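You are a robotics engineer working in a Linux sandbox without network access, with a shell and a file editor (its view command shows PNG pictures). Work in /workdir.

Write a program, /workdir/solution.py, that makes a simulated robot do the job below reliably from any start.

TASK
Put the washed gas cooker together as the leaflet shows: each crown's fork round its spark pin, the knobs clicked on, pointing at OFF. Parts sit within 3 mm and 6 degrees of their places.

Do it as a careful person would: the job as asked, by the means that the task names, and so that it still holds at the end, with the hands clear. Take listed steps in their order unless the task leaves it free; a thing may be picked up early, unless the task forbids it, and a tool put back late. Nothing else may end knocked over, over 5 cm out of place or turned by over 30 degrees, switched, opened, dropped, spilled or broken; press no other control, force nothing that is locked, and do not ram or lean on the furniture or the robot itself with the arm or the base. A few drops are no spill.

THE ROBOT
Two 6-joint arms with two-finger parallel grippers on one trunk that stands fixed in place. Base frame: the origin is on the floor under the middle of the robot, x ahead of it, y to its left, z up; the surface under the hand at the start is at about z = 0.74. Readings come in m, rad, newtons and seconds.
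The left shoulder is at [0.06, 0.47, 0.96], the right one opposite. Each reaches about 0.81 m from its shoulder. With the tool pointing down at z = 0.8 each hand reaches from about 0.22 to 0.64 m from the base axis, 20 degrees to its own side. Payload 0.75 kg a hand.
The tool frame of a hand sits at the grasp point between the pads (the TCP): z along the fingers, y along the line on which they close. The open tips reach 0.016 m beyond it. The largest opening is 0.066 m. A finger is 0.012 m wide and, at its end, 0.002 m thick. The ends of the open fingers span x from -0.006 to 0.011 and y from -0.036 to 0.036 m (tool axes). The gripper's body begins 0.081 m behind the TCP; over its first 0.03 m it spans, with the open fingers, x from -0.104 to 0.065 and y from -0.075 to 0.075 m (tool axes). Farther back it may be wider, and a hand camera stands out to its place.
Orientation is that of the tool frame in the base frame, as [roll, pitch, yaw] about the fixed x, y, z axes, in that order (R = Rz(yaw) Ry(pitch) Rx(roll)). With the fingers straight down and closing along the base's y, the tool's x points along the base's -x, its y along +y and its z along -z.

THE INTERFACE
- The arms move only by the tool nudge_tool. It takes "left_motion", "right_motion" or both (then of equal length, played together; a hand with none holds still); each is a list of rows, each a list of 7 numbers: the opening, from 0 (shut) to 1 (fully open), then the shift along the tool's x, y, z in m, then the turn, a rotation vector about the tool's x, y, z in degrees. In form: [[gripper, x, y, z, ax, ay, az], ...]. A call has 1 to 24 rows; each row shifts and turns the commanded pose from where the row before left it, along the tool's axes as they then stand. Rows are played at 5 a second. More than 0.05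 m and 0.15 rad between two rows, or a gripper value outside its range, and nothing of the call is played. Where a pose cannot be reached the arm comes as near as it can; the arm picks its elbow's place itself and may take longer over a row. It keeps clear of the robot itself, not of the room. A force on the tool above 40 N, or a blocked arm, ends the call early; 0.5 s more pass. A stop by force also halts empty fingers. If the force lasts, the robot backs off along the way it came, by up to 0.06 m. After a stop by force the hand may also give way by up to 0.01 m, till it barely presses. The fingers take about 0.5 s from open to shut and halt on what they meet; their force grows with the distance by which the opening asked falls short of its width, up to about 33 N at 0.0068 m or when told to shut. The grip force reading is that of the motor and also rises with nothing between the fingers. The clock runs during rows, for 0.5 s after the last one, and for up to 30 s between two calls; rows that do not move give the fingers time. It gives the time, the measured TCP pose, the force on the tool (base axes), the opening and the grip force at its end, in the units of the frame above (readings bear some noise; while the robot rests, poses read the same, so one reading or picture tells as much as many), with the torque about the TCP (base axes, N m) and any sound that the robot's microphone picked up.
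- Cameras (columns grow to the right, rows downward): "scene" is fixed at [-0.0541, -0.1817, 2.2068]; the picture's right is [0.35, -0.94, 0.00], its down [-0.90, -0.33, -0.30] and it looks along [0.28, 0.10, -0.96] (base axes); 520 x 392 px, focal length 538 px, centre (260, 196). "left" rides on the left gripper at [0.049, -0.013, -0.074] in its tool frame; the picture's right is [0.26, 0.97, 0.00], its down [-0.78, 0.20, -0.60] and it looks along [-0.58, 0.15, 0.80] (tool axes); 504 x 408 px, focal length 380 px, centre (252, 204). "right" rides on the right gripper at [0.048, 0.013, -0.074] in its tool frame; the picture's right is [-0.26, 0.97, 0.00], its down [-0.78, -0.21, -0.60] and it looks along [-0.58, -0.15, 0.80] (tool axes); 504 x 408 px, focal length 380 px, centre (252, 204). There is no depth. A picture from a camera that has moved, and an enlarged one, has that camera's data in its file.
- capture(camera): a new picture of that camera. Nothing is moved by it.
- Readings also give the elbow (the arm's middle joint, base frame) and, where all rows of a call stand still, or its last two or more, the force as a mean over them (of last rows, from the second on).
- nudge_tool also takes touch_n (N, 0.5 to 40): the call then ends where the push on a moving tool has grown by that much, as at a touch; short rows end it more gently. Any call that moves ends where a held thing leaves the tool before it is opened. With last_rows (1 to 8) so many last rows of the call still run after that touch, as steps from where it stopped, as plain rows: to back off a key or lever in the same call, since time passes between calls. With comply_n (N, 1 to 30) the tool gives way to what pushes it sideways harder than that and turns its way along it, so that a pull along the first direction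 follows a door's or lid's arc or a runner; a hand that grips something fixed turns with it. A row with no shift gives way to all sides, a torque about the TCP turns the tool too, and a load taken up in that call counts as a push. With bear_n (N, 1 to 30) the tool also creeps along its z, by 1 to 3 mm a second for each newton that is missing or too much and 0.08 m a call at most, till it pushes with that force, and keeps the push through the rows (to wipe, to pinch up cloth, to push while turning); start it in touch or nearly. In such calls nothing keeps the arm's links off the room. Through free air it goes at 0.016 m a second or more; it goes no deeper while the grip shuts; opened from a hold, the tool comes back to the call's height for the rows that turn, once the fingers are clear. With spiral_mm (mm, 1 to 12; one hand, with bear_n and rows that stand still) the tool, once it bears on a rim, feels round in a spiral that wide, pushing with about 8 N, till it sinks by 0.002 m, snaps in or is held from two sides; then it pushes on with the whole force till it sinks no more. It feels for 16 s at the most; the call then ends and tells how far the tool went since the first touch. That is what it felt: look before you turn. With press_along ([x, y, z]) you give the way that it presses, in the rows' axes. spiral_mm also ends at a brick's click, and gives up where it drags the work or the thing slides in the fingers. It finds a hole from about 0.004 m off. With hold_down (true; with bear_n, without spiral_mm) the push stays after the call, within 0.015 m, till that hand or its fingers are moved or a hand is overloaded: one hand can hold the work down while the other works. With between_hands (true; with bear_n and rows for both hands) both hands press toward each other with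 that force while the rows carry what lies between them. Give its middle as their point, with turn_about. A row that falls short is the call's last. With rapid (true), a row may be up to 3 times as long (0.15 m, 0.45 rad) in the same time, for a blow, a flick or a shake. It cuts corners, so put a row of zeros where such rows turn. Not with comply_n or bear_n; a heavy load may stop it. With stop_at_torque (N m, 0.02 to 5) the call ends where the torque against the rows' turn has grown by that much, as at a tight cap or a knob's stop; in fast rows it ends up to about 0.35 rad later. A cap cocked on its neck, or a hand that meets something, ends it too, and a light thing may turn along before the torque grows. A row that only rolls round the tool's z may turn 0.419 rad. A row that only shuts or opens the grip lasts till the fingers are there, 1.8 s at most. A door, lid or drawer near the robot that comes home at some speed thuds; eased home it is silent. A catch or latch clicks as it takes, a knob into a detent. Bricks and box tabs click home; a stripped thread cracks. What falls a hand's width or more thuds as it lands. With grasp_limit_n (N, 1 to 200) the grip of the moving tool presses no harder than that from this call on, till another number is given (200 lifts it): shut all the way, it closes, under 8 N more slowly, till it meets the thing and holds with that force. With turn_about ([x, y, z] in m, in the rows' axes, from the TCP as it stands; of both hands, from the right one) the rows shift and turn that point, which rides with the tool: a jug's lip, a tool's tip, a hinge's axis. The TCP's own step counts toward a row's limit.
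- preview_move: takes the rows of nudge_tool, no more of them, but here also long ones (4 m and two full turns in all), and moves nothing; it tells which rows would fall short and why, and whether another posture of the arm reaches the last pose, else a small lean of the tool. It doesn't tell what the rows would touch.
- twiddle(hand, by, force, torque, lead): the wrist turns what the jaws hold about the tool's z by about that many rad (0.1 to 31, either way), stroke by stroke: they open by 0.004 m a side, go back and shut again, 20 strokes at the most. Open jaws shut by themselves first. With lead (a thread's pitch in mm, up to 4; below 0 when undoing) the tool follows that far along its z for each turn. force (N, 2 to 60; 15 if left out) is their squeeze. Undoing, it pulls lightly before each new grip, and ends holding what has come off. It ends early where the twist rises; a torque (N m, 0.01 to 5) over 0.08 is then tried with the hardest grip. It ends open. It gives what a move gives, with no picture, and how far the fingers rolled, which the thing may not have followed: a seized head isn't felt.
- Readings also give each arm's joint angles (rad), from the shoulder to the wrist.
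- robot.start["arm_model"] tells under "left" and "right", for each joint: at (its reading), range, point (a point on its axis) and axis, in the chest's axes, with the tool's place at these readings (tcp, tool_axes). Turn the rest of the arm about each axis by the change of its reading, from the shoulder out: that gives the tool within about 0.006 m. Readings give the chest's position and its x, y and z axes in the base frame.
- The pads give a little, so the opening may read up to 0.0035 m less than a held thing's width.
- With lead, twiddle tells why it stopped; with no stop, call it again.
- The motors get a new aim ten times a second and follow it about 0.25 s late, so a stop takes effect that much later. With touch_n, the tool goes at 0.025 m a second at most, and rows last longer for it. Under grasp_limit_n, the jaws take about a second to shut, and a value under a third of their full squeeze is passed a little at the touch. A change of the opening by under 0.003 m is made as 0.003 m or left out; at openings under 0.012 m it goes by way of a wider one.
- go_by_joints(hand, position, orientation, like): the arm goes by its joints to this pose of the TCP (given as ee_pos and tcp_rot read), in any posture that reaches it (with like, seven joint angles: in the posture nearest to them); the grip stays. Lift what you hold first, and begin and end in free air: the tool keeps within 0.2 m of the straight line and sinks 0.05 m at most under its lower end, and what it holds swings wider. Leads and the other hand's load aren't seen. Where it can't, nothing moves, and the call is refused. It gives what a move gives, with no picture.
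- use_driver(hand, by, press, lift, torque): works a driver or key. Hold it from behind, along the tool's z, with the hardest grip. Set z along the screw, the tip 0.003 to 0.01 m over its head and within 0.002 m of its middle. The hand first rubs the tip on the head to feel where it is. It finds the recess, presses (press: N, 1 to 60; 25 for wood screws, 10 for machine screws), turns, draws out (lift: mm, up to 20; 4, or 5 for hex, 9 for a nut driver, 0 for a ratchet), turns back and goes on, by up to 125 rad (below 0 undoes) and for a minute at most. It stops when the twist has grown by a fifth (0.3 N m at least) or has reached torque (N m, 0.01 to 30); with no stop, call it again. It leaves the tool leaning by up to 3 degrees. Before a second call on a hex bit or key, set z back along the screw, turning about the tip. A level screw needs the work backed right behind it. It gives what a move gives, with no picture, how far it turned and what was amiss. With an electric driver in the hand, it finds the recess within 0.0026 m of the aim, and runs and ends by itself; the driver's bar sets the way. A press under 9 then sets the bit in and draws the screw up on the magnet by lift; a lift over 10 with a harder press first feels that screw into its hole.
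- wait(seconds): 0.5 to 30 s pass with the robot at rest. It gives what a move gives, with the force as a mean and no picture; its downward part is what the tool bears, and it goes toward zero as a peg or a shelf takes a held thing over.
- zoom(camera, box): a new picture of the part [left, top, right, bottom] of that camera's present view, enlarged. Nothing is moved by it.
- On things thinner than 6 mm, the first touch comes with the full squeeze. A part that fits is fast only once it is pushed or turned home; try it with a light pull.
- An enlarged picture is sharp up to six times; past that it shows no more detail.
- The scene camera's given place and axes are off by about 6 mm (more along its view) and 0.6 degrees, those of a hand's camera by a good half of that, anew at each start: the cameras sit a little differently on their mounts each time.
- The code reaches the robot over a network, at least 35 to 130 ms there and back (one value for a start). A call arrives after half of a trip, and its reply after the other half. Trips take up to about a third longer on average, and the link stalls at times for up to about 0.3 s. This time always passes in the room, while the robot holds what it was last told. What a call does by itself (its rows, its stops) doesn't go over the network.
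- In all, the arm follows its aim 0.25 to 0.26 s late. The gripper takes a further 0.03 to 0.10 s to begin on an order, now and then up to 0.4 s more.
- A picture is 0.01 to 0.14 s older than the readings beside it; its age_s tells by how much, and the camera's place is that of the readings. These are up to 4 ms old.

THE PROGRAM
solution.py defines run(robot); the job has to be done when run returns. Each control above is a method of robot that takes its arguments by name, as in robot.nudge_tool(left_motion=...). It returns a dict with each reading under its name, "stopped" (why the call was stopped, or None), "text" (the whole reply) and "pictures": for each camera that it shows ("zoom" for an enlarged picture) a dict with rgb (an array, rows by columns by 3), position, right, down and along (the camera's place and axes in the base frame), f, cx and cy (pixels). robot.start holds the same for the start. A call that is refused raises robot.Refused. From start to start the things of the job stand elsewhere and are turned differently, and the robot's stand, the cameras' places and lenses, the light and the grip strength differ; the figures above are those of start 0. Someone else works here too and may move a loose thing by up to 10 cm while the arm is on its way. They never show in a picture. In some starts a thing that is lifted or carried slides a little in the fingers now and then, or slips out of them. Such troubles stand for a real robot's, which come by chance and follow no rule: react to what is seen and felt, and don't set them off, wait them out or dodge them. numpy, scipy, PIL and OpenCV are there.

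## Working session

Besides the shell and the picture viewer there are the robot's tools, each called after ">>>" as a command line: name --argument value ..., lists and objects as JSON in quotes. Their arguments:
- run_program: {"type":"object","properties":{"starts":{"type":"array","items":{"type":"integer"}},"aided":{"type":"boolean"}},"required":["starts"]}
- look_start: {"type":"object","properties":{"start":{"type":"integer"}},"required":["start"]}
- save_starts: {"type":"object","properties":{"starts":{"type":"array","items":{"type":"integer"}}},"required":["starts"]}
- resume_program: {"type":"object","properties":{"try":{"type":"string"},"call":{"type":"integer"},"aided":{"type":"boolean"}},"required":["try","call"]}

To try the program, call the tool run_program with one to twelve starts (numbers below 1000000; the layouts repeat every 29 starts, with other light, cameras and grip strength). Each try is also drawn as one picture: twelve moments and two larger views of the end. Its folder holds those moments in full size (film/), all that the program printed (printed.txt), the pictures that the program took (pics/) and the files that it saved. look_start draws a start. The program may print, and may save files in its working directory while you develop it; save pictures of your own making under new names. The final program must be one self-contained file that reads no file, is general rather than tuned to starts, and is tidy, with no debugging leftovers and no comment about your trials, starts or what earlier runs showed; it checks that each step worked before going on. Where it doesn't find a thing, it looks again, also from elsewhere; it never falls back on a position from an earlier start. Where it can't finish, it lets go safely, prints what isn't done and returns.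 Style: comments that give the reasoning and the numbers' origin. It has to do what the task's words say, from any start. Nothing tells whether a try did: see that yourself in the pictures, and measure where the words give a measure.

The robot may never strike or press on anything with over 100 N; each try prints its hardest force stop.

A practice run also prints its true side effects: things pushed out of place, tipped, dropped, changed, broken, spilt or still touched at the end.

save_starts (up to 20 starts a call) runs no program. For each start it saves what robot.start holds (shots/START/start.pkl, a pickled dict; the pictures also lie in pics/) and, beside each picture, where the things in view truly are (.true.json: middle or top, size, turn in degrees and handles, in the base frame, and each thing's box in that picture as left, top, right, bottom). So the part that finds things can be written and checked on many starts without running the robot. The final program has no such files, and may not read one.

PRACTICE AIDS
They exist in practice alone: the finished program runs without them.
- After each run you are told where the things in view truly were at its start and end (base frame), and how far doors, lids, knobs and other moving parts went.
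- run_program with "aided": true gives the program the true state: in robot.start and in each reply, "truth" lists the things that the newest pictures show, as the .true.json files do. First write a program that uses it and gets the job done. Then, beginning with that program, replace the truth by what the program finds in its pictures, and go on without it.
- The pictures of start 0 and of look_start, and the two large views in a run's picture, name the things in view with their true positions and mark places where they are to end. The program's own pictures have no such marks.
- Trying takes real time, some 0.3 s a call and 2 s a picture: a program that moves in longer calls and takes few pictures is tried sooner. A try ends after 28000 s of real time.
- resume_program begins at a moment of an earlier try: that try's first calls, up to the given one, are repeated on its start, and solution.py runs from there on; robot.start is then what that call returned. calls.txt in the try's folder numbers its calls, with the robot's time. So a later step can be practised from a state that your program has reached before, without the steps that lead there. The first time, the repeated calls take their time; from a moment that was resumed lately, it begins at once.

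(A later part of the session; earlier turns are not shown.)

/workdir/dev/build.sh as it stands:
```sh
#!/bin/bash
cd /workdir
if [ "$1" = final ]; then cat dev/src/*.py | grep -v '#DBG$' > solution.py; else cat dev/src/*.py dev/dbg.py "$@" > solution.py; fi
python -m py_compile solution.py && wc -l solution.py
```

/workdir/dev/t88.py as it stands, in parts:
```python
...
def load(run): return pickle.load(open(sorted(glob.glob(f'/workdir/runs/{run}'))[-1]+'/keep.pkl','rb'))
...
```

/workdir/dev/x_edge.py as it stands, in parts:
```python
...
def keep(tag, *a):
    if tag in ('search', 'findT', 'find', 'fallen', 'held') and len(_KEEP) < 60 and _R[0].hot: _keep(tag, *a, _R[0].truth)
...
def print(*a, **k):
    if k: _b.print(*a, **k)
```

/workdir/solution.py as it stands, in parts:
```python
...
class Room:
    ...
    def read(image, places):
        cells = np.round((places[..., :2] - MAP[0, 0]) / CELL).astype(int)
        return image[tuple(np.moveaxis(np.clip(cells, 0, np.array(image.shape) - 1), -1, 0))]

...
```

```bash
cd /workdir/dev; wc -l src/*.py; for s in 2 23 12 5; do echo "== $s"; grep -a "^DROP\|^FAILED\|^TROUBLE\|fallen\|STOP\|not done\|Not done\|Traceback" runs/048_start$s/log.txt ../runs/048_start$s/log.txt 2>/dev/null | grep -v dropped | cut -c1-200 | head -40; done
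```

```text
   128 src/00_head.py
   190 src/20_vision.py
    83 src/25_solids.py
    83 src/30_things.py
   217 src/32_parts.py
   280 src/35_arm.py
    92 src/40_calib.py
   149 src/50_survey.py
   246 src/55_room.py
   337 src/60_hand.py
   292 src/70_job.py
  2097 total
== 2
../runs/048_start2/log.txt:DROP small crown at [383.  56. 850.] -> ([0.402, 0.075, 0.808], 0)
../runs/048_start2/log.txt:  [15/c144] fallen small crown share 0.60 hits 240 [  7.8  15.4  -2.5  -0.1  -1.  -53.9]
../runs/048_start2/log.txt:  [17/c146] fallen small crown share 0.55 hits 220 [-1.5  2.1  1.3  0.5 -0.2 15.2]
../runs/048_start2/log.txt:DROP small crown at [370.  29. 846.] -> ([0.398, 0.048, 0.814], 33)
../runs/048_start2/log.txt:  [20/c171] fallen small crown share 0.75 hits 253 [ 11.6  16.8   6.9 -12.   31.1 -25.6]
../runs/048_start2/log.txt:  [32/c217] fallen pot support share 0.25 hits 45 [34.  57.8 52.1 23.3 53.6 44. ]
../runs/048_start2/log.txt:DROP pot support at [441. 246. 859.] -> ([0.459, 0.251, 0.795], 40)
../runs/048_start2/log.txt:  [36/c316] fallen pot support share 0.30 hits 57 [-49.2  -0.   84.3  -9.3  44.3 172.1]
../runs/048_start2/log.txt:TROUBLE pot support it was not found
../runs/048_start2/log.txt:  [37/c328] fallen pot support share 0.32 hits 141 [  7.   -7.1  36.8 -11.   44.   29.5]
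../runs/048_start2/log.txt:TROUBLE pot support it was not found
../runs/048_start2/log.txt:DROP pot support at [ 432. -239.  855.] -> ([0.447, -0.226, 0.797], 42)
../runs/048_start2/log.txt:  [40/c408] fallen pot support share 0.41 hits 48 [ -61.9   13.2   85.6   39.6   18.6 -131.8]
../runs/048_start2/log.txt:TROUBLE pot support it was not found
../runs/048_start2/log.txt:  [41/c420] fallen pot support share 0.33 hits 40 [ -60.9   14.5   85.3   37.9   13.9 -129.6]
../runs/048_start2/log.txt:TROUBLE pot support it was not found
../runs/048_start2/log.txt:DROP pot support at [354. 263. 854.] -> ([0.34, 0.296, 0.799], 48)
../runs/048_start2/log.txt:  [44/c500] fallen pot support share 0.79 hits 211 [-21.3  14.3  45.   -7.9  68.5 154.5]
../runs/048_start2/log.txt:TROUBLE pot support the hand came down on something
../runs/048_start2/log.txt:  [46/c516] fallen pot support share 0.72 hits 283 [  2.4  21.5  36.4  -5.4  51.5 161.6]
../runs/048_start2/log.txt:TROUBLE pot support the hand came down on something
../runs/048_start2/log.txt:  [48/c553] fallen pot support share 0.55 hits 244 [ 17.1  -0.1  37.1  18.   37.1 100.1]
../runs/048_start2/log.txt:  [57/c593] fallen pot support share 0.32 hits 40 [-60.2  13.4  84.5  34.4 -10.1 -41.8]
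../runs/048_start2/log.txt:TROUBLE pot support it was not found
../runs/048_start2/log.txt:  [58/c605] fallen pot support share 0.34 hits 39 [ -63.    12.8   87.7   36.8   11.8 -130.3]
../runs/048_start2/log.txt:TROUBLE pot support it was not found
../runs/048_start2/log.txt:  [59/c641] fallen pot support share 0.76 hits 306 [  4.4   1.7  36.7  -5.4  51.6 161.6]
../runs/048_start2/log.txt:FAILED pot support
== 23
../runs/048_start23/log.txt:DROP small crown at [379. 130. 845.] -> ([0.401, 0.166, 0.809], 33)
../runs/048_start23/log.txt:  [17/c104] fallen small crown share 0.66 hits 263 [ 11.8  27.9   2.8 -29.1  16.8  -7.1]
../runs/048_start23/log.txt:DROP pot support at [ 325. -143.  855.] -> ([0.333, -0.239, 0.792], 110)
../runs/048_start23/log.txt:  [30/c189] fallen pot support share 0.25 hits 31 [-47.6  45.6 108.5  22.6  59.8  88.5]
../runs/048_start23/log.txt:TROUBLE pot support it was not found
../runs/048_start23/log.txt:  [31/c201] fallen pot support share 0.19 hits 26 [-46.1  38.7 115.6  22.5  60.4  88.9]
../runs/048_start23/log.txt:TROUBLE pot support it was not found
../runs/048_start23/log.txt:DROP pot support at [313. 341. 839.] -> ([0.322, 0.389, 0.796], 40)
../runs/048_start23/log.txt:  [34/c287] fallen pot support share 0.55 hits 218 [ 10.8  31.2  38.3 -26.9  34.1  93.9]
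../runs/048_start23/log.txt:DROP pot support at [464. 340. 867.] -> ([0.468, 0.342, 0.794], 38)
../runs/048_start23/log.txt:  [45/c370] fallen pot support share 0.50 hits 199 [ -6.2 -11.   36.1  -6.7  37.2  48.5]
../runs/048_start23/log.txt:TROUBLE pot support it was not found
../runs/048_start23/log.txt:  [46/c382] fallen pot support share 0.51 hits 202 [ -6.1 -10.9  36.2  -6.7  37.2  48.5]
../runs/048_start23/log.txt:  [55/c418] fallen pot support share 0.20 hits 43 [-72.3  23.4 100.    4.7  34.7  87.6]
../runs/048_start23/log.txt:TROUBLE pot support it was not found
../runs/048_start23/log.txt:  [56/c430] fallen pot support share 0.24 hits 36 [-50.8  35.6 118.3  17.3  60.4  90.4]
../runs/048_start23/log.txt:TROUBLE pot support it was not found
../runs/048_start23/log.txt:FAILED pot support
== 12
../runs/048_start12/log.txt:DROP small crown at [365. -44. 850.] -> ([0.388, -0.042, 0.808], 0)
../runs/048_start12/log.txt:  [16/c105] fallen small crown share 0.68 hits 279 [ 24.1   8.5  -7.4   2.3  -2.3 -14.3]
../runs/048_start12/log.txt:DROP small crown at [347. -52. 854.] -> ([0.384, -0.028, 0.808], 0)
../runs/048_start12/log.txt:  [19/c130] fallen small crown share 0.68 hits 285 [ 39.3  31.5  -8.3   2.4  -1.9 -20.5]
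../runs/048_start12/log.txt:DROP small crown at [352. -43. 852.] -> ([0.381, -0.023, 0.808], 0)
../runs/048_start12/log.txt:  [22/c156] fallen small crown share 0.65 hits 269 [30.8 25.1 -7.9  1.8 -2.   4.5]
../runs/048_start12/log.txt:DROP small crown at [375. -26. 853.] -> ([0.382, -0.023, 0.808], 0)
../runs/048_start12/log.txt:  [25/c181] fallen small crown share 0.62 hits 257 [ 5.3  5.4 53.7  1.5 -1.4  5.2]
../runs/048_start12/log.txt:DROP pot support at [ 291. -307.  853.] -> ([0.276, -0.346, 0.798], 41)
../runs/048_start12/log.txt:  [38/c262] fallen pot support share 0.72 hits 270 [ -9.5 -23.5  41.6  39.2  16.3 -44.7]
../runs/048_start12/log.txt:DROP pot support at [282. 183. 841.] -> ([0.276, 0.219, 0.799], 48)
../runs/048_start12/log.txt:  [49/c338] fallen pot support share 0.69 hits 220 [ -5.4  22.5  43.7  -8.3  67.8 152.7]
../runs/048_start12/log.txt:TROUBLE pot support the hand came down on something
../runs/048_start12/log.txt:  [51/c355] fallen pot support share 0.72 hits 246 [  5.4  26.8  34.1  -5.1  50.8 161.3]
../runs/048_start12/log.txt:DROP pot support at [344. 164. 856.] -> None
../runs/048_start12/log.txt:  [62/c438] fallen pot support share 0.25 hits 74 [ -8.4 -70.7  36.4  -9.8  -0.8  98.2]
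../runs/048_start12/log.txt:TROUBLE pot support it was not found
../runs/048_start12/log.txt:  [63/c450] fallen pot support share 0.24 hits 71 [  -8.7  -70.7   36.2   10.2   -8.4 -171.1]
../runs/048_start12/log.txt:TROUBLE pot support it was not found
../runs/048_start12/log.txt:  [64/c484] fallen pot support share 0.24 hits 70 [ -8.2 -71.6  35.  -10.9  -0.7  96.4]
../runs/048_start12/log.txt:TROUBLE pot support it was not found
../runs/048_start12/log.txt:  [65/c496] fallen pot support share 0.23 hits 67 [  -8.3  -71.3   34.9   10.8   -9.2 -173.5]
../runs/048_start12/log.txt:TROUBLE pot support it was not found
../runs/048_start12/log.txt:FAILED pot support
== 5
../runs/048_start5/log.txt:DROP small crown at [430. 104. 850.] -> ([0.527, 0.115, 0.75], 180)
../runs/048_start5/log.txt:FAILED small crown
../runs/048_start5/log.txt:DROP pot support at [ 397. -136.  853.] -> ([0.393, -0.174, 0.797], 44)
../runs/048_start5/log.txt:  [18/c156] fallen pot support share 0.67 hits 206 [ -5.6 -28.5  40.8  43.6   3.7 -11.4]
../runs/048_start5/log.txt:DROP pot support at [408. 355. 854.] -> ([0.406, 0.392, 0.798], 46)
../runs/048_start5/log.txt:  [29/c256] fallen pot support share 0.79 hits 297 [  2.9  17.6  45.1 -32.8  41.1  94.2]
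../runs/048_start5/log.txt:TROUBLE pot support the hand came down on something
../runs/048_start5/log.txt:  [31/c271] fallen pot support share 0.74 hits 239 [  0.2  18.5  37.  -24.9  32.2  98.6]
../runs/048_start5/log.txt:TROUBLE pot support the hand came down on something
../runs/048_start5/log.txt:DROP pot support at [403. 355. 854.] -> None
../runs/048_start5/log.txt:  [44/c419] fallen pot support share 0.20 hits 17 [ -38.7  -66.9   94.    42.3   -6.9 -162.3]
../runs/048_start5/log.txt:TROUBLE pot support it was not found
../runs/048_start5/log.txt:  [45/c431] fallen pot support share 0.16 hits 15 [ -36.8  -67.    94.4   32.2   -4.4 -165.8]
../runs/048_start5/log.txt:TROUBLE pot support it was not found
../runs/048_start5/log.txt:FAILED pot support
```

```bash
cd /workdir/dev; ./build.sh; cp -r src src_048; grep -n "DROP" ../solution.py | head; wc -l ../solution.py; python -c "import ast;ast.parse(open('../solution.py').read())"
```

```text
2132 solution.py
2132 ../solution.py
```

>>> run_program --starts '[93,94,95,96,97,98,99,39,40,41,43,44]' --aided true

```text
start 93: the program ran to its end; ended at 1101 s after 740 calls; force stops 0; side effects: none; picture: runs/049_start93/film.png
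truly, at the start (base frame, m): table-top gas cooker middle [0.326, 0.02, 0.781], turned -89.0 degrees; large flame crown middle [0.538, -0.152, 0.75], turned -142.0 degrees; large flame cap middle [0.651, -0.22, 0.746], turned -45.0 degrees; round pot support middle [0.252, 0.413, 0.763], turned -6.0 degrees; small flame crown middle [0.507, 0.172, 0.75], turned 11.0 degrees; small flame cap middle [0.495, -0.028, 0.746], turned -87.0 degrees; round pot support middle [0.511, 0.382, 0.763], turned -86.0 degrees; medium flame crown middle [0.558, 0.079, 0.75], turned -100.0 degrees; medium flame cap middle [0.575, -0.01, 0.746], turned 102.0 degrees; round pot support middle [0.24, -0.31, 0.763], turned 92.0 degrees; gas knob middle [0.347, -0.31, 0.753], turned -81.0 degrees; gas knob middle [0.451, -0.346, 0.753], turned -108.0 degrees; gas knob middle [0.534, -0.246, 0.753], turned -31.0 degrees; leaflet middle [0.752, 0.119, 0.873], turned -92.0 degrees
truly, at the end (base frame, m): table-top gas cooker middle [0.326, 0.02, 0.781], turned -89.0 degrees; large flame crown middle [0.341, 0.186, 0.815], turned -92.0 degrees; large flame cap middle [0.336, 0.187, 0.826], turned 15.0 degrees; round pot support middle [0.337, 0.184, 0.821], turned 91.0 degrees; small flame crown middle [0.344, 0.019, 0.815], turned -90.0 degrees; small flame cap middle [0.338, 0.019, 0.826], turned -47.0 degrees; round pot support middle [0.338, 0.021, 0.821], turned -90.0 degrees; medium flame crown middle [0.346, -0.145, 0.815], turned -88.0 degrees; medium flame cap middle [0.34, -0.145, 0.826], turned -114.0 degrees; round pot support middle [0.341, -0.146, 0.821], turned 1.0 degrees; gas knob middle [0.234, 0.019, 0.813], turned -87.0 degrees; gas knob middle [0.236, -0.146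, 0.813], turned -88.0 degrees; gas knob middle [0.232, 0.184, 0.813], turned -88.0 degrees

start 94: the program ran to its end; ended at 1234 s after 800 calls; force stops 0; side effects: none; picture: runs/049_start94/film.png
truly, at the start (base frame, m): table-top gas cooker middle [0.366, -0.015, 0.781], turned 94.0 degrees; large flame crown middle [0.617, -0.251, 0.75], turned -175.0 degrees; large flame cap middle [0.481, -0.559, 0.746], turned -10.0 degrees; round pot support middle [0.351, 0.335, 0.763], turned 13.0 degrees; small flame crown middle [0.568, 0.205, 0.75], turned -60.0 degrees; small flame cap middle [0.563, -0.106, 0.746], turned -62.0 degrees; round pot support middle [0.582, 0.38, 0.763], turned -39.0 degrees; medium flame crown middle [0.563, 0.091, 0.75], turned -153.0 degrees; medium flame cap middle [0.555, 0.008, 0.746], turned -99.0 degrees; round pot support middle [0.282, -0.475, 0.763], turned 138.0 degrees; gas knob middle [0.434, -0.347, 0.753], turned -11.0 degrees; gas knob middle [0.463, -0.42, 0.753], turned 100.0 degrees; gas knob middle [0.623, -0.398, 0.753], turned -61.0 degrees
truly, at the end (base frame, m): table-top gas cooker middle [0.366, -0.015, 0.781], turned 94.0 degrees; large flame crown middle [0.36, -0.181, 0.815], turned 93.0 degrees; large flame cap middle [0.365, -0.18, 0.826], turned 44.0 degrees; round pot support middle [0.355, -0.016, 0.821], turned 5.0 degrees; small flame crown middle [0.349, -0.017, 0.815], turned 94.0 degrees; small flame cap middle [0.354, -0.017, 0.826], turned -32.0 degrees; round pot support middle [0.343, 0.149, 0.821], turned -86.0 degrees; medium flame crown middle [0.337, 0.148, 0.815], turned 95.0 degrees; medium flame cap middle [0.343, 0.148, 0.826], turned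 81.0 degrees; round pot support middle [0.366, -0.179, 0.821], turned -176.0 degrees; gas knob middle [0.447, 0.156, 0.813], turned 93.0 degrees; gas knob middle [0.469, -0.173, 0.813], turned 96.0 degrees; gas knob middle [0.458, -0.009, 0.813], turned 93.0 degrees

start 95: the program ran to its end; ended at 1134 s after 773 calls; force stops 0; side effects: none; picture: runs/049_start95/film.png
truly, at the start (base frame, m): table-top gas cooker middle [0.376, 0.021, 0.781], turned -89.0 degrees; large flame crown middle [0.644, -0.036, 0.75], turned -46.0 degrees; large flame cap middle [0.549, -0.061, 0.746], turned -6.0 degrees; round pot support middle [0.36, 0.443, 0.763], turned -87.0 degrees; small flame crown middle [0.571, 0.279, 0.75], turned 101.0 degrees; small flame cap middle [0.602, 0.099, 0.746], turned -113.0 degrees; round pot support middle [0.652, 0.403, 0.763], turned 170.0 degrees; medium flame crown middle [0.584, 0.184, 0.75], turned -82.0 degrees; medium flame cap middle [0.58, -0.147, 0.746], turned -119.0 degrees; round pot support middle [0.369, -0.349, 0.763], turned -130.0 degrees; gas knob middle [0.599, -0.299, 0.753], turned 35.0 degrees; gas knob middle [0.5, -0.355, 0.753], turned 75.0 degrees; gas knob middle [0.604, -0.23, 0.753], turned 42.0 degrees
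truly, at the end (base frame, m): table-top gas cooker middle [0.376, 0.021, 0.781], turned -89.0 degrees; large flame crown middle [0.39, 0.187, 0.815], turned -91.0 degrees; large flame cap middle [0.384, 0.187, 0.826], turned 56.0 degrees; round pot support middle [0.383, 0.186, 0.821], turned 180.0 degrees; small flame crown middle [0.394, 0.02, 0.815], turned -90.0 degrees; small flame cap middle [0.388, 0.02, 0.826], turned -132.0 degrees; round pot support middle [0.388, 0.022, 0.821], turned 91.0 degrees; medium flame crown middle [0.397, -0.144, 0.815], turned -90.0 degrees; medium flame cap middle [0.391, -0.145, 0.826], turned -103.0 degrees; round pot support middle [0.391, -0.144, 0.821], turned 1.0 degrees; gas knob middle [0.284, 0.019, 0.813], turned -88.0 degrees; gas knob middle [0.287, -0.146, 0.813], turned -90.0 degrees; gas knob middle [0.281, 0.184, 0.813], turned -88.0 degrees
knob: the fingers did not close on it

start 96: the program ran to its end; ended at 1225 s after 787 calls; force stops 0; side effects: none; picture: runs/049_start96/film.png
truly, at the start (base frame, m): table-top gas cooker middle [0.313, 0.144, 0.781], turned -90.0 degrees; large flame crown middle [0.528, -0.044, 0.75], turned -36.0 degrees; large flame cap middle [0.454, -0.164, 0.746], turned -109.0 degrees; round pot support middle [0.293, 0.496, 0.763], turned 100.0 degrees; small flame crown middle [0.602, 0.292, 0.75], turned -166.0 degrees; small flame cap middle [0.538, 0.399, 0.746], turned 152.0 degrees; round pot support middle [0.468, 0.549, 0.763], turned 171.0 degrees; medium flame crown middle [0.507, 0.229, 0.75], turned -76.0 degrees; medium flame cap middle [0.494, 0.313, 0.746], turned -93.0 degrees; round pot support middle [0.284, -0.227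, 0.763], turned 161.0 degrees; gas knob middle [0.425, -0.252, 0.753], turned 152.0 degrees; gas knob middle [0.539, -0.307, 0.753], turned 53.0 degrees; gas knob middle [0.661, -0.138, 0.753], turned -48.0 degrees
truly, at the end (base frame, m): table-top gas cooker middle [0.313, 0.144, 0.781], turned -90.0 degrees; large flame crown middle [0.331, 0.309, 0.815], turned -90.0 degrees; large flame cap middle [0.325, 0.31, 0.826], turned -126.0 degrees; round pot support middle [0.326, 0.143, 0.821], turned 90.0 degrees; small flame crown middle [0.331, 0.143, 0.815], turned -89.0 degrees; small flame cap middle [0.326, 0.144, 0.826], turned 107.0 degrees; round pot support middle [0.325, 0.31, 0.821], turned 89.0 degrees; medium flame crown middle [0.33, -0.021, 0.815], turned -90.0 degrees; medium flame cap middle [0.325, -0.022, 0.826], turned -133.0 degrees; round pot support middle [0.325, -0.023, 0.821], turned 179.0 degrees; gas knob middle [0.222, 0.309, 0.813], turned -90.0 degrees; gas knob middle [0.221, -0.021, 0.813], turned -88.0 degrees; gas knob middle [0.221, 0.144, 0.813], turned -90.0 degrees
large cap: the fingers did not close on it

start 97: the program ran to its end; ended at 1263 s after 789 calls; force stops 0; side effects: none; picture: runs/049_start97/film.png
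truly, at the start (base frame, m): table-top gas cooker middle [0.381, -0.032, 0.781], turned -88.0 degrees; large flame crown middle [0.591, -0.16, 0.75], turned -63.0 degrees; large flame cap middle [0.638, -0.055, 0.746], turned -178.0 degrees; round pot support middle [0.442, 0.32, 0.763], turned -97.0 degrees; small flame crown middle [0.588, 0.182, 0.75], turned 111.0 degrees; small flame cap middle [0.627, -0.256, 0.746], turned -159.0 degrees; round pot support middle [0.636, 0.296, 0.763], turned -101.0 degrees; medium flame crown middle [0.597, 0.062, 0.75], turned 139.0 degrees; medium flame cap middle [0.562, -0.035, 0.746], turned -81.0 degrees; round pot support middle [0.308, -0.42, 0.763], turned 45.0 degrees; gas knob middle [0.453, -0.361, 0.753], turned 28.0 degrees; gas knob middle [0.447, -0.438, 0.753], turned 7.0 degrees; gas knob middle [0.558, -0.342, 0.753], turned 131.0 degrees
truly, at the end (base frame, m): table-top gas cooker middle [0.381, -0.032, 0.781], turned -88.0 degrees; large flame crown middle [0.393, 0.132, 0.815], turned -88.0 degrees; large flame cap middle [0.387, 0.132, 0.826], turned -149.0 degrees; round pot support middle [0.386, 0.132, 0.821], turned -88.0 degrees; small flame crown middle [0.399, -0.032, 0.815], turned -88.0 degrees; small flame cap middle [0.393, -0.032, 0.826], turned -132.0 degrees; round pot support middle [0.393, -0.031, 0.821], turned -88.0 degrees; medium flame crown middle [0.404, -0.196, 0.815], turned -90.0 degrees; medium flame cap middle [0.399, -0.196, 0.826], turned -91.0 degrees; round pot support middle [0.399, -0.196, 0.821], turned 91.0 degrees; gas knob middle [0.289, -0.035, 0.813], turned -87.0 degrees; gas knob middle [0.294, -0.2, 0.813], turned -88.0 degrees; gas knob middle [0.283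, 0.13, 0.813], turned -89.0 degrees
large cap: the right arm stopped: stopped in row 1 (right hand): the held thing left the tool; the commanded pose is now the measured one

start 98: the program ran to its end; ended at 992 s after 661 calls; force stops 0; side effects: none; picture: runs/049_start98/film.png
truly, at the start (base frame, m): table-top gas cooker middle [0.378, -0.104, 0.781], turned -84.0 degrees; large flame crown middle [0.629, -0.249, 0.75], turned -97.0 degrees; large flame cap middle [0.623, -0.36, 0.746], turned -104.0 degrees; round pot support middle [0.32, 0.269, 0.763], turned -112.0 degrees; small flame crown middle [0.597, 0.099, 0.75], turned 115.0 degrees; small flame cap middle [0.567, -0.11, 0.746], turned 83.0 degrees; round pot support middle [0.583, 0.313, 0.763], turned -153.0 degrees; medium flame crown middle [0.623, 0.013, 0.75], turned 58.0 degrees; medium flame cap middle [0.64, -0.084, 0.746], turned 4.0 degrees; round pot support middle [0.349, -0.463, 0.763], turned 92.0 degrees; gas knob middle [0.484, -0.416, 0.753], turned -19.0 degrees; gas knob middle [0.549, -0.574, 0.753], turned -177.0 degrees; gas knob middle [0.543, -0.405, 0.753], turned -40.0 degrees
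truly, at the end (base frame, m): table-top gas cooker middle [0.378, -0.104, 0.781], turned -84.0 degrees; large flame crown middle [0.378, 0.062, 0.815], turned -84.0 degrees; large flame cap middle [0.373, 0.062, 0.826], turned -51.0 degrees; round pot support middle [0.391, -0.103, 0.821], turned 7.0 degrees; small flame crown middle [0.396, -0.103, 0.815], turned -85.0 degrees; small flame cap middle [0.392, -0.103, 0.826], turned 95.0 degrees; round pot support middle [0.372, 0.06, 0.821], turned -174.0 degrees; medium flame crown middle [0.414, -0.267, 0.815], turned -80.0 degrees; medium flame cap middle [0.408, -0.268, 0.826], turned 146.0 degrees; round pot support middle [0.409, -0.266, 0.821], turned -174.0 degrees; gas knob middle [0.287, -0.115, 0.813], turned -82.0 degrees; gas knob middle [0.306, -0.279, 0.813], turned -83.0 degrees; gas knob middle [0.268, 0.049, 0.813], turned -83.0 degrees

start 99: the program ran to its end; ended at 1252 s after 799 calls; force stops 0; side effects: none; picture: runs/049_start99/film.png
truly, at the start (base frame, m): table-top gas cooker middle [0.313, -0.061, 0.781], turned -90.0 degrees; large flame crown middle [0.587, -0.143, 0.75], turned -20.0 degrees; large flame cap middle [0.531, -0.283, 0.746], turned 105.0 degrees; round pot support middle [0.289, 0.336, 0.763], turned 177.0 degrees; small flame crown middle [0.491, 0.111, 0.75], turned -125.0 degrees; small flame cap middle [0.499, -0.179, 0.746], turned 57.0 degrees; round pot support middle [0.536, 0.342, 0.763], turned 69.0 degrees; medium flame crown middle [0.493, -0.058, 0.75], turned -130.0 degrees; medium flame cap middle [0.591, 0.152, 0.746], turned -83.0 degrees; round pot support middle [0.257, -0.423, 0.763], turned -92.0 degrees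; gas knob middle [0.501, -0.41, 0.753], turned 73.0 degrees; gas knob middle [0.418, -0.455, 0.753], turned 133.0 degrees; gas knob middle [0.457, -0.349, 0.753], turned -78.0 degrees
truly, at the end (base frame, m): table-top gas cooker middle [0.313, -0.061, 0.781], turned -90.0 degrees; large flame crown middle [0.332, 0.103, 0.815], turned -92.0 degrees; large flame cap middle [0.327, 0.104, 0.826], turned -180.0 degrees; round pot support middle [0.326, -0.061, 0.821], turned 90.0 degrees; small flame crown middle [0.33, -0.061, 0.815], turned -93.0 degrees; small flame cap middle [0.324, -0.061, 0.826], turned 80.0 degrees; round pot support middle [0.325, 0.104, 0.821], turned 0.0 degrees; medium flame crown middle [0.328, -0.227, 0.815], turned -91.0 degrees; medium flame cap middle [0.322, -0.227, 0.826], turned -154.0 degrees; round pot support middle [0.323, -0.225, 0.821], turned 179.0 degrees; gas knob middle [0.221, -0.06, 0.813], turned -87.0 degrees; gas knob middle [0.219, -0.225, 0.813], turned -88.0 degrees; gas knob middle [0.222, 0.105, 0.813], turned -92.0 degrees

start 39: the program ran to its end; ended at 1127 s after 763 calls; force stops 0; side effects: none; picture: runs/049_start39/film.png
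truly, at the start (base frame, m): table-top gas cooker middle [0.381, -0.032, 0.781], turned -88.0 degrees; large flame crown middle [0.591, -0.16, 0.75], turned -63.0 degrees; large flame cap middle [0.638, -0.055, 0.746], turned -178.0 degrees; round pot support middle [0.442, 0.32, 0.763], turned -97.0 degrees; small flame crown middle [0.588, 0.182, 0.75], turned 111.0 degrees; small flame cap middle [0.627, -0.256, 0.746], turned -159.0 degrees; round pot support middle [0.636, 0.296, 0.763], turned -101.0 degrees; medium flame crown middle [0.597, 0.062, 0.75], turned 139.0 degrees; medium flame cap middle [0.562, -0.035, 0.746], turned -81.0 degrees; round pot support middle [0.308, -0.42, 0.763], turned 45.0 degrees; gas knob middle [0.453, -0.361, 0.753], turned 28.0 degrees; gas knob middle [0.447, -0.438, 0.753], turned 7.0 degrees; gas knob middle [0.558, -0.342, 0.753], turned 131.0 degrees
truly, at the end (base frame, m): table-top gas cooker middle [0.381, -0.032, 0.781], turned -88.0 degrees; large flame crown middle [0.393, 0.134, 0.815], turned -87.0 degrees; large flame cap middle [0.387, 0.133, 0.826], turned -151.0 degrees; round pot support middle [0.388, 0.133, 0.821], turned -88.0 degrees; small flame crown middle [0.399, -0.032, 0.815], turned -88.0 degrees; small flame cap middle [0.394, -0.032, 0.826], turned -128.0 degrees; round pot support middle [0.393, -0.033, 0.821], turned -88.0 degrees; medium flame crown middle [0.404, -0.197, 0.815], turned -87.0 degrees; medium flame cap middle [0.398, -0.197, 0.826], turned -89.0 degrees; round pot support middle [0.398, -0.197, 0.821], turned 92.0 degrees; gas knob middle [0.289, -0.035, 0.813], turned -86.0 degrees; gas knob middle [0.295, -0.2, 0.813], turned -87.0 degrees; gas knob middle [0.284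, 0.13, 0.813], turned -89.0 degrees

start 40: the program ran to its end; ended at 1041 s after 705 calls; force stops 0; side effects: none; picture: runs/049_start40/film.png
truly, at the start (base frame, m): table-top gas cooker middle [0.378, -0.104, 0.781], turned -84.0 degrees; large flame crown middle [0.629, -0.248, 0.75], turned -97.0 degrees; large flame cap middle [0.623, -0.36, 0.746], turned -104.0 degrees; round pot support middle [0.319, 0.269, 0.763], turned -112.0 degrees; small flame crown middle [0.597, 0.099, 0.75], turned 115.0 degrees; small flame cap middle [0.567, -0.11, 0.746], turned 83.0 degrees; round pot support middle [0.583, 0.313, 0.763], turned -153.0 degrees; medium flame crown middle [0.623, 0.013, 0.75], turned 58.0 degrees; medium flame cap middle [0.64, -0.083, 0.746], turned 4.0 degrees; round pot support middle [0.349, -0.463, 0.763], turned 92.0 degrees; gas knob middle [0.484, -0.416, 0.753], turned -19.0 degrees; gas knob middle [0.549, -0.574, 0.753], turned -177.0 degrees; gas knob middle [0.543, -0.405, 0.753], turned -40.0 degrees
truly, at the end (base frame, m): table-top gas cooker middle [0.378, -0.104, 0.781], turned -84.0 degrees; large flame crown middle [0.378, 0.061, 0.815], turned -84.0 degrees; large flame cap middle [0.372, 0.061, 0.826], turned -52.0 degrees; round pot support middle [0.391, -0.104, 0.821], turned 7.0 degrees; small flame crown middle [0.396, -0.103, 0.815], turned -85.0 degrees; small flame cap middle [0.391, -0.103, 0.826], turned 95.0 degrees; round pot support middle [0.372, 0.061, 0.821], turned -173.0 degrees; medium flame crown middle [0.415, -0.267, 0.815], turned -84.0 degrees; medium flame cap middle [0.409, -0.268, 0.826], turned -110.0 degrees; round pot support middle [0.409,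 -0.267, 0.821], turned -173.0 degrees; gas knob middle [0.287, -0.115, 0.813], turned -83.0 degrees; gas knob middle [0.306, -0.279, 0.813], turned -83.0 degrees; gas knob middle [0.268, 0.049, 0.813], turned -83.0 degrees

start 41: the program ran to its end; ended at 1134 s after 774 calls; force stops 0; side effects: none; picture: runs/049_start41/film.png
truly, at the start (base frame, m): table-top gas cooker middle [0.313, -0.061, 0.781], turned -90.0 degrees; large flame crown middle [0.587, -0.143, 0.75], turned -20.0 degrees; large flame cap middle [0.531, -0.283, 0.746], turned 105.0 degrees; round pot support middle [0.289, 0.336, 0.763], turned 177.0 degrees; small flame crown middle [0.491, 0.111, 0.75], turned -125.0 degrees; small flame cap middle [0.499, -0.179, 0.746], turned 57.0 degrees; round pot support middle [0.536, 0.342, 0.763], turned 69.0 degrees; medium flame crown middle [0.493, -0.058, 0.75], turned -130.0 degrees; medium flame cap middle [0.591, 0.152, 0.746], turned -83.0 degrees; round pot support middle [0.257, -0.423, 0.763], turned -92.0 degrees; gas knob middle [0.501, -0.41, 0.753], turned 73.0 degrees; gas knob middle [0.418, -0.455, 0.753], turned 133.0 degrees; gas knob middle [0.457, -0.349, 0.753], turned -78.0 degrees
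truly, at the end (base frame, m): table-top gas cooker middle [0.313, -0.061, 0.781], turned -90.0 degrees; large flame crown middle [0.331, 0.103, 0.815], turned -92.0 degrees; large flame cap middle [0.326, 0.103, 0.826], turned -179.0 degrees; round pot support middle [0.326, -0.061, 0.821], turned 179.0 degrees; small flame crown middle [0.331, -0.062, 0.815], turned -92.0 degrees; small flame cap middle [0.325, -0.062, 0.826], turned 84.0 degrees; round pot support middle [0.327, 0.103, 0.821], turned -1.0 degrees; medium flame crown middle [0.329, -0.227, 0.815], turned -91.0 degrees; medium flame cap middle [0.324, -0.227, 0.826], turned -100.0 degrees; round pot support middle [0.323, -0.225, 0.821], turned 180.0 degrees; gas knob middle [0.221, -0.06, 0.813], turned -89.0 degrees; gas knob middle [0.219, -0.225, 0.813], turned -89.0 degrees; gas knob middle [0.222, 0.105, 0.813], turned -92.0 degrees
medium cap: the right arm stopped: stopped in row 4 (right hand): the held thing left the tool; the commanded pose is now the measured one
pot support: it is not where it was

start 43: the program ran to its end; ended at 1395 s after 882 calls; force stops 0; side effects: none; picture: runs/049_start43/film.png
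truly, at the start (base frame, m): table-top gas cooker middle [0.316, 0.03, 0.781], turned -90.0 degrees; large flame crown middle [0.604, -0.063, 0.75], turned -111.0 degrees; large flame cap middle [0.593, -0.255, 0.746], turned 77.0 degrees; round pot support middle [0.359, 0.373, 0.763], turned 107.0 degrees; small flame crown middle [0.522, 0.221, 0.75], turned -80.0 degrees; small flame cap middle [0.513, -0.108, 0.746], turned 8.0 degrees; round pot support middle [0.536, 0.36, 0.763], turned -28.0 degrees; medium flame crown middle [0.5, 0.146, 0.75], turned -72.0 degrees; medium flame cap middle [0.531, 0.034, 0.746], turned -64.0 degrees; round pot support middle [0.278, -0.353, 0.763], turned -89.0 degrees; gas knob middle [0.323, -0.256, 0.753], turned -94.0 degrees; gas knob middle [0.412, -0.348, 0.753], turned -89.0 degrees; gas knob middle [0.526, -0.21, 0.753], turned 178.0 degrees
truly, at the end (base frame, m): table-top gas cooker middle [0.316, 0.03, 0.781], turned -90.0 degrees; large flame crown middle [0.332, 0.196, 0.815], turned -89.0 degrees; large flame cap middle [0.326, 0.197, 0.826], turned 112.0 degrees; round pot support middle [0.328, 0.194, 0.821], turned 90.0 degrees; small flame crown middle [0.333, 0.03, 0.815], turned -88.0 degrees; small flame cap middle [0.327, 0.029, 0.826], turned 30.0 degrees; round pot support middle [0.328, 0.029, 0.821], turned -89.0 degrees; medium flame crown middle [0.334, -0.135, 0.815], turned -87.0 degrees; medium flame cap middle [0.329, -0.134, 0.826], turned -89.0 degrees; round pot support middle [0.328, -0.135, 0.821], turned -90.0 degrees; gas knob middle [0.224, 0.03, 0.813], turned -87.0 degrees; gas knob middle [0.225, -0.135, 0.813], turned -88.0 degrees; gas knob middle [0.223, 0.195,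 0.813], turned -92.0 degrees
knob: the hand came down on something

start 44: the program ran to its end; ended at 1273 s after 803 calls; force stops 0; side effects: none; picture: runs/049_start44/film.png
truly, at the start (base frame, m): table-top gas cooker middle [0.371, -0.048, 0.781], turned -91.0 degrees; large flame crown middle [0.568, -0.189, 0.75], turned 101.0 degrees; large flame cap middle [0.584, -0.277, 0.746], turned -175.0 degrees; round pot support middle [0.372, 0.368, 0.763], turned 131.0 degrees; small flame crown middle [0.642, 0.178, 0.75], turned 145.0 degrees; small flame cap middle [0.562, -0.073, 0.746], turned 94.0 degrees; round pot support middle [0.579, 0.344, 0.763], turned 122.0 degrees; medium flame crown middle [0.648, 0.047, 0.75], turned 125.0 degrees; medium flame cap middle [0.55, 0.096, 0.746], turned 64.0 degrees; round pot support middle [0.322, -0.479, 0.763], turned 34.0 degrees; gas knob middle [0.323, -0.356, 0.753], turned -57.0 degrees; gas knob middle [0.451, -0.37, 0.753], turned -117.0 degrees; gas knob middle [0.597, -0.356, 0.753], turned 69.0 degrees
truly, at the end (base frame, m): table-top gas cooker middle [0.371, -0.048, 0.781], turned -91.0 degrees; large flame crown middle [0.392, 0.117, 0.815], turned -92.0 degrees; large flame cap middle [0.385, 0.117, 0.826], turned -121.0 degrees; round pot support middle [0.386, 0.117, 0.821], turned 89.0 degrees; small flame crown middle [0.389, -0.048, 0.815], turned -90.0 degrees; small flame cap middle [0.383, -0.048, 0.826], turned 103.0 degrees; round pot support middle [0.383, -0.047, 0.821], turned 89.0 degrees; medium flame crown middle [0.386, -0.214, 0.815], turned -93.0 degrees; medium flame cap middle [0.381, -0.213, 0.826], turned 18.0 degrees; round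 pot support middle [0.38, -0.215, 0.821], turned 88.0 degrees; gas knob middle [0.279, -0.047, 0.813], turned -90.0 degrees; gas knob middle [0.276, -0.211, 0.813], turned -90.0 degrees; gas knob middle [0.283, 0.118, 0.813], turned -92.0 degrees
```

```bash
cd /workdir/dev; cat ev.py | head -80; python ev.py 049 2>&1 | cut -c1-220 | head -120
```

```text
# summary of runs: end state against the cooker, from the last truths kept, and the troubles
import sys,glob,re,os
for d in sorted(glob.glob(f'/workdir/runs/{sys.argv[1]}*'),key=lambda d:int(d.split('start')[-1])):
    if not os.path.exists(d+'/log.txt'): continue
    L=open(d+'/log.txt').read().split('\n'); 
    ev=[l.strip()[:110] for l in L if re.search('TROUBLE|STOP|REACH|WOUND|REFUSED|Traceback|Error|HEARD(?!.*snap)',l)]
    print(d.split('/')[-1],L[-2],'moves',sum(' cost ' in l and 'anew' not in l for l in L),'stirs',sum('stir' in l for l in L),'lean',sum('lean out' in l for l in L))
    for e in ev[:int(sys.argv[2]) if len(sys.argv)>2 else 12]: print('    ',e)
049_start39 calls 763 real 1328 moves 16 stirs 13 lean 0
049_start40 calls 705 real 1237 moves 15 stirs 17 lean 0
049_start41 calls 774 real 1353 moves 18 stirs 30 lean 0
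     STOP 310 stopped in row 4 (right hand): the held thing left the tool; the commanded pose is now the measured o
     TROUBLE medium cap the right arm stopped: stopped in row 4 (right hand): the held thing left the tool; the com
     TROUBLE pot support it is not where it was
049_start43 calls 882 real 1606 moves 19 stirs 28 lean 0
     TROUBLE knob the hand came down on something
049_start44 calls 803 real 1449 moves 18 stirs 21 lean 0
049_start93 calls 740 real 1353 moves 16 stirs 22 lean 0
     WOUND [-0.7  0.8  0.8 -0.3 -0.5  0.2] [-18.9 -14.2   8.9]
049_start94 calls 800 real 1385 moves 16 stirs 16 lean 0
049_start95 calls 773 real 1351 moves 17 stirs 20 lean 0
     TROUBLE knob the fingers did not close on it
049_start96 calls 787 real 1397 moves 17 stirs 21 lean 0
     TROUBLE large cap the fingers did not close on it
049_start97 calls 789 real 1450 moves 20 stirs 21 lean 0
     STOP 422 stopped in row 1 (right hand): the held thing left the tool; the commanded pose is now the measured o
     TROUBLE large cap the right arm stopped: stopped in row 1 (right hand): the held thing left the tool; the comm
049_start98 calls 661 real 1218 moves 14 stirs 15 lean 0
049_start99 calls 799 real 1445 moves 16 stirs 18 lean 0
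```

```bash
cd /workdir/dev; cat dbg.py | head -150
```

```text
# ---- dev harness
import re as _re, pickle, time as _time, os as _os, traceback as _tb
np.set_printoptions(linewidth=250,suppress=True,precision=1)
_LOG=open('log.txt','w'); _KEEP=[]; _N=[0]; _R=[None]
def T6(p): return to_twist(p)*[1e3,1e3,1e3,57.3,57.3,57.3]
def say(*a):
    print(_re.sub(r"np.float64\((.*?)\)",r"\1"," ".join(str(round(x,2) if isinstance(x,float) else x) for x in a)),file=_LOG,flush=True)
def keep(tag,*a):
    _KEEP.append((tag,[dict(rgb=x.rgb,f=x.f,centre=x.centre,camera=x.camera,given=x.given,free=np.packbits(x.free),reading=getattr(x,'reading',None)) if isinstance(x,View) else x for x in a]))
def note(tag,part,found,prior,view,outline=None):
    _N[0]+=1; outline=outline or part.outline
    say(f'  [{_N[0]}/c{_R[0].n}] {tag} {part.name if part else ""} share {found.share:.2f} hits {found.hits:.0f}',T6(inv(prior)@found.pose))
    a=(255*(view.rgb[:,:,::-1]/255.)**.6).astype(np.uint8); a=np.ascontiguousarray(a); a[view.free==0]//=np.array([1,1,2],np.uint8)
    P,_=outline(apply(inv(found.pose),view.camera[:3,3])); uv=view.pixels(apply(found.pose,P))
    for u in np.round(uv[view.is_free(uv)]).astype(int): a[u[1],u[0]]=(0,0,255)
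    cv2.putText(a,f'{_N[0]} {tag} {found.share:.2f}',(5,15),0,0.5,(0,0,255),1); cv2.imwrite(f'o{_N[0]:03d}.jpg',a,[1,93])
    keep(tag,_N[0],part.name if part else None,found.pose,prior,view,_R[0].truth)
class Spy:
    def __init__(s,r): s.r=r; s.start=r.start; s.Refused=r.Refused; s.n=0; s.truth=None; _R[0]=s
    def __getattr__(s,name):
        def f(**k):
            s.n+=1; o=getattr(s.r,name)(**k); s.truth=o.get('truth',s.truth)
            if o.get('stopped'): say('   STOP',s.n,o['stopped'],o.get('time'))
            if 'out of reach' in o.get('text',''): say('   REACH',s.n,[l for l in o['text'].split('\n') if 'out of reach' in l][0][:200])
            if o.get('heard'): say('   HEARD',s.n,repr(o.get('heard')))
            return o
        return f
_run=run
def run(robot):
    t=_time.time()
    try: _run(Spy(robot))
    except Exception:
        say(_tb.format_exc()); print(_tb.format_exc()[-600:])
    say('calls',_R[0].n,'real',round(_time.time()-t))
    pickle.dump(_KEEP,open('keep.pkl','wb'))
```

```bash
cd /workdir/dev; ls -p ../runs/049_start43 | grep -v "^o[0-9]" | head -20; python - <<'EOF'
import pickle
K=pickle.load(open('/workdir/runs/049_start43/keep.pkl','rb'))
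t=K[-1][1][-1]
print(type(t)); print(str(t)[:2500])
EOF
```

```text
calls.txt
film/
film.png
keep.pkl
log.txt
pics/
printed.txt
solution.py
<class 'numpy.ndarray'>
[0.00219369 0.00514474 0.00662892]
```

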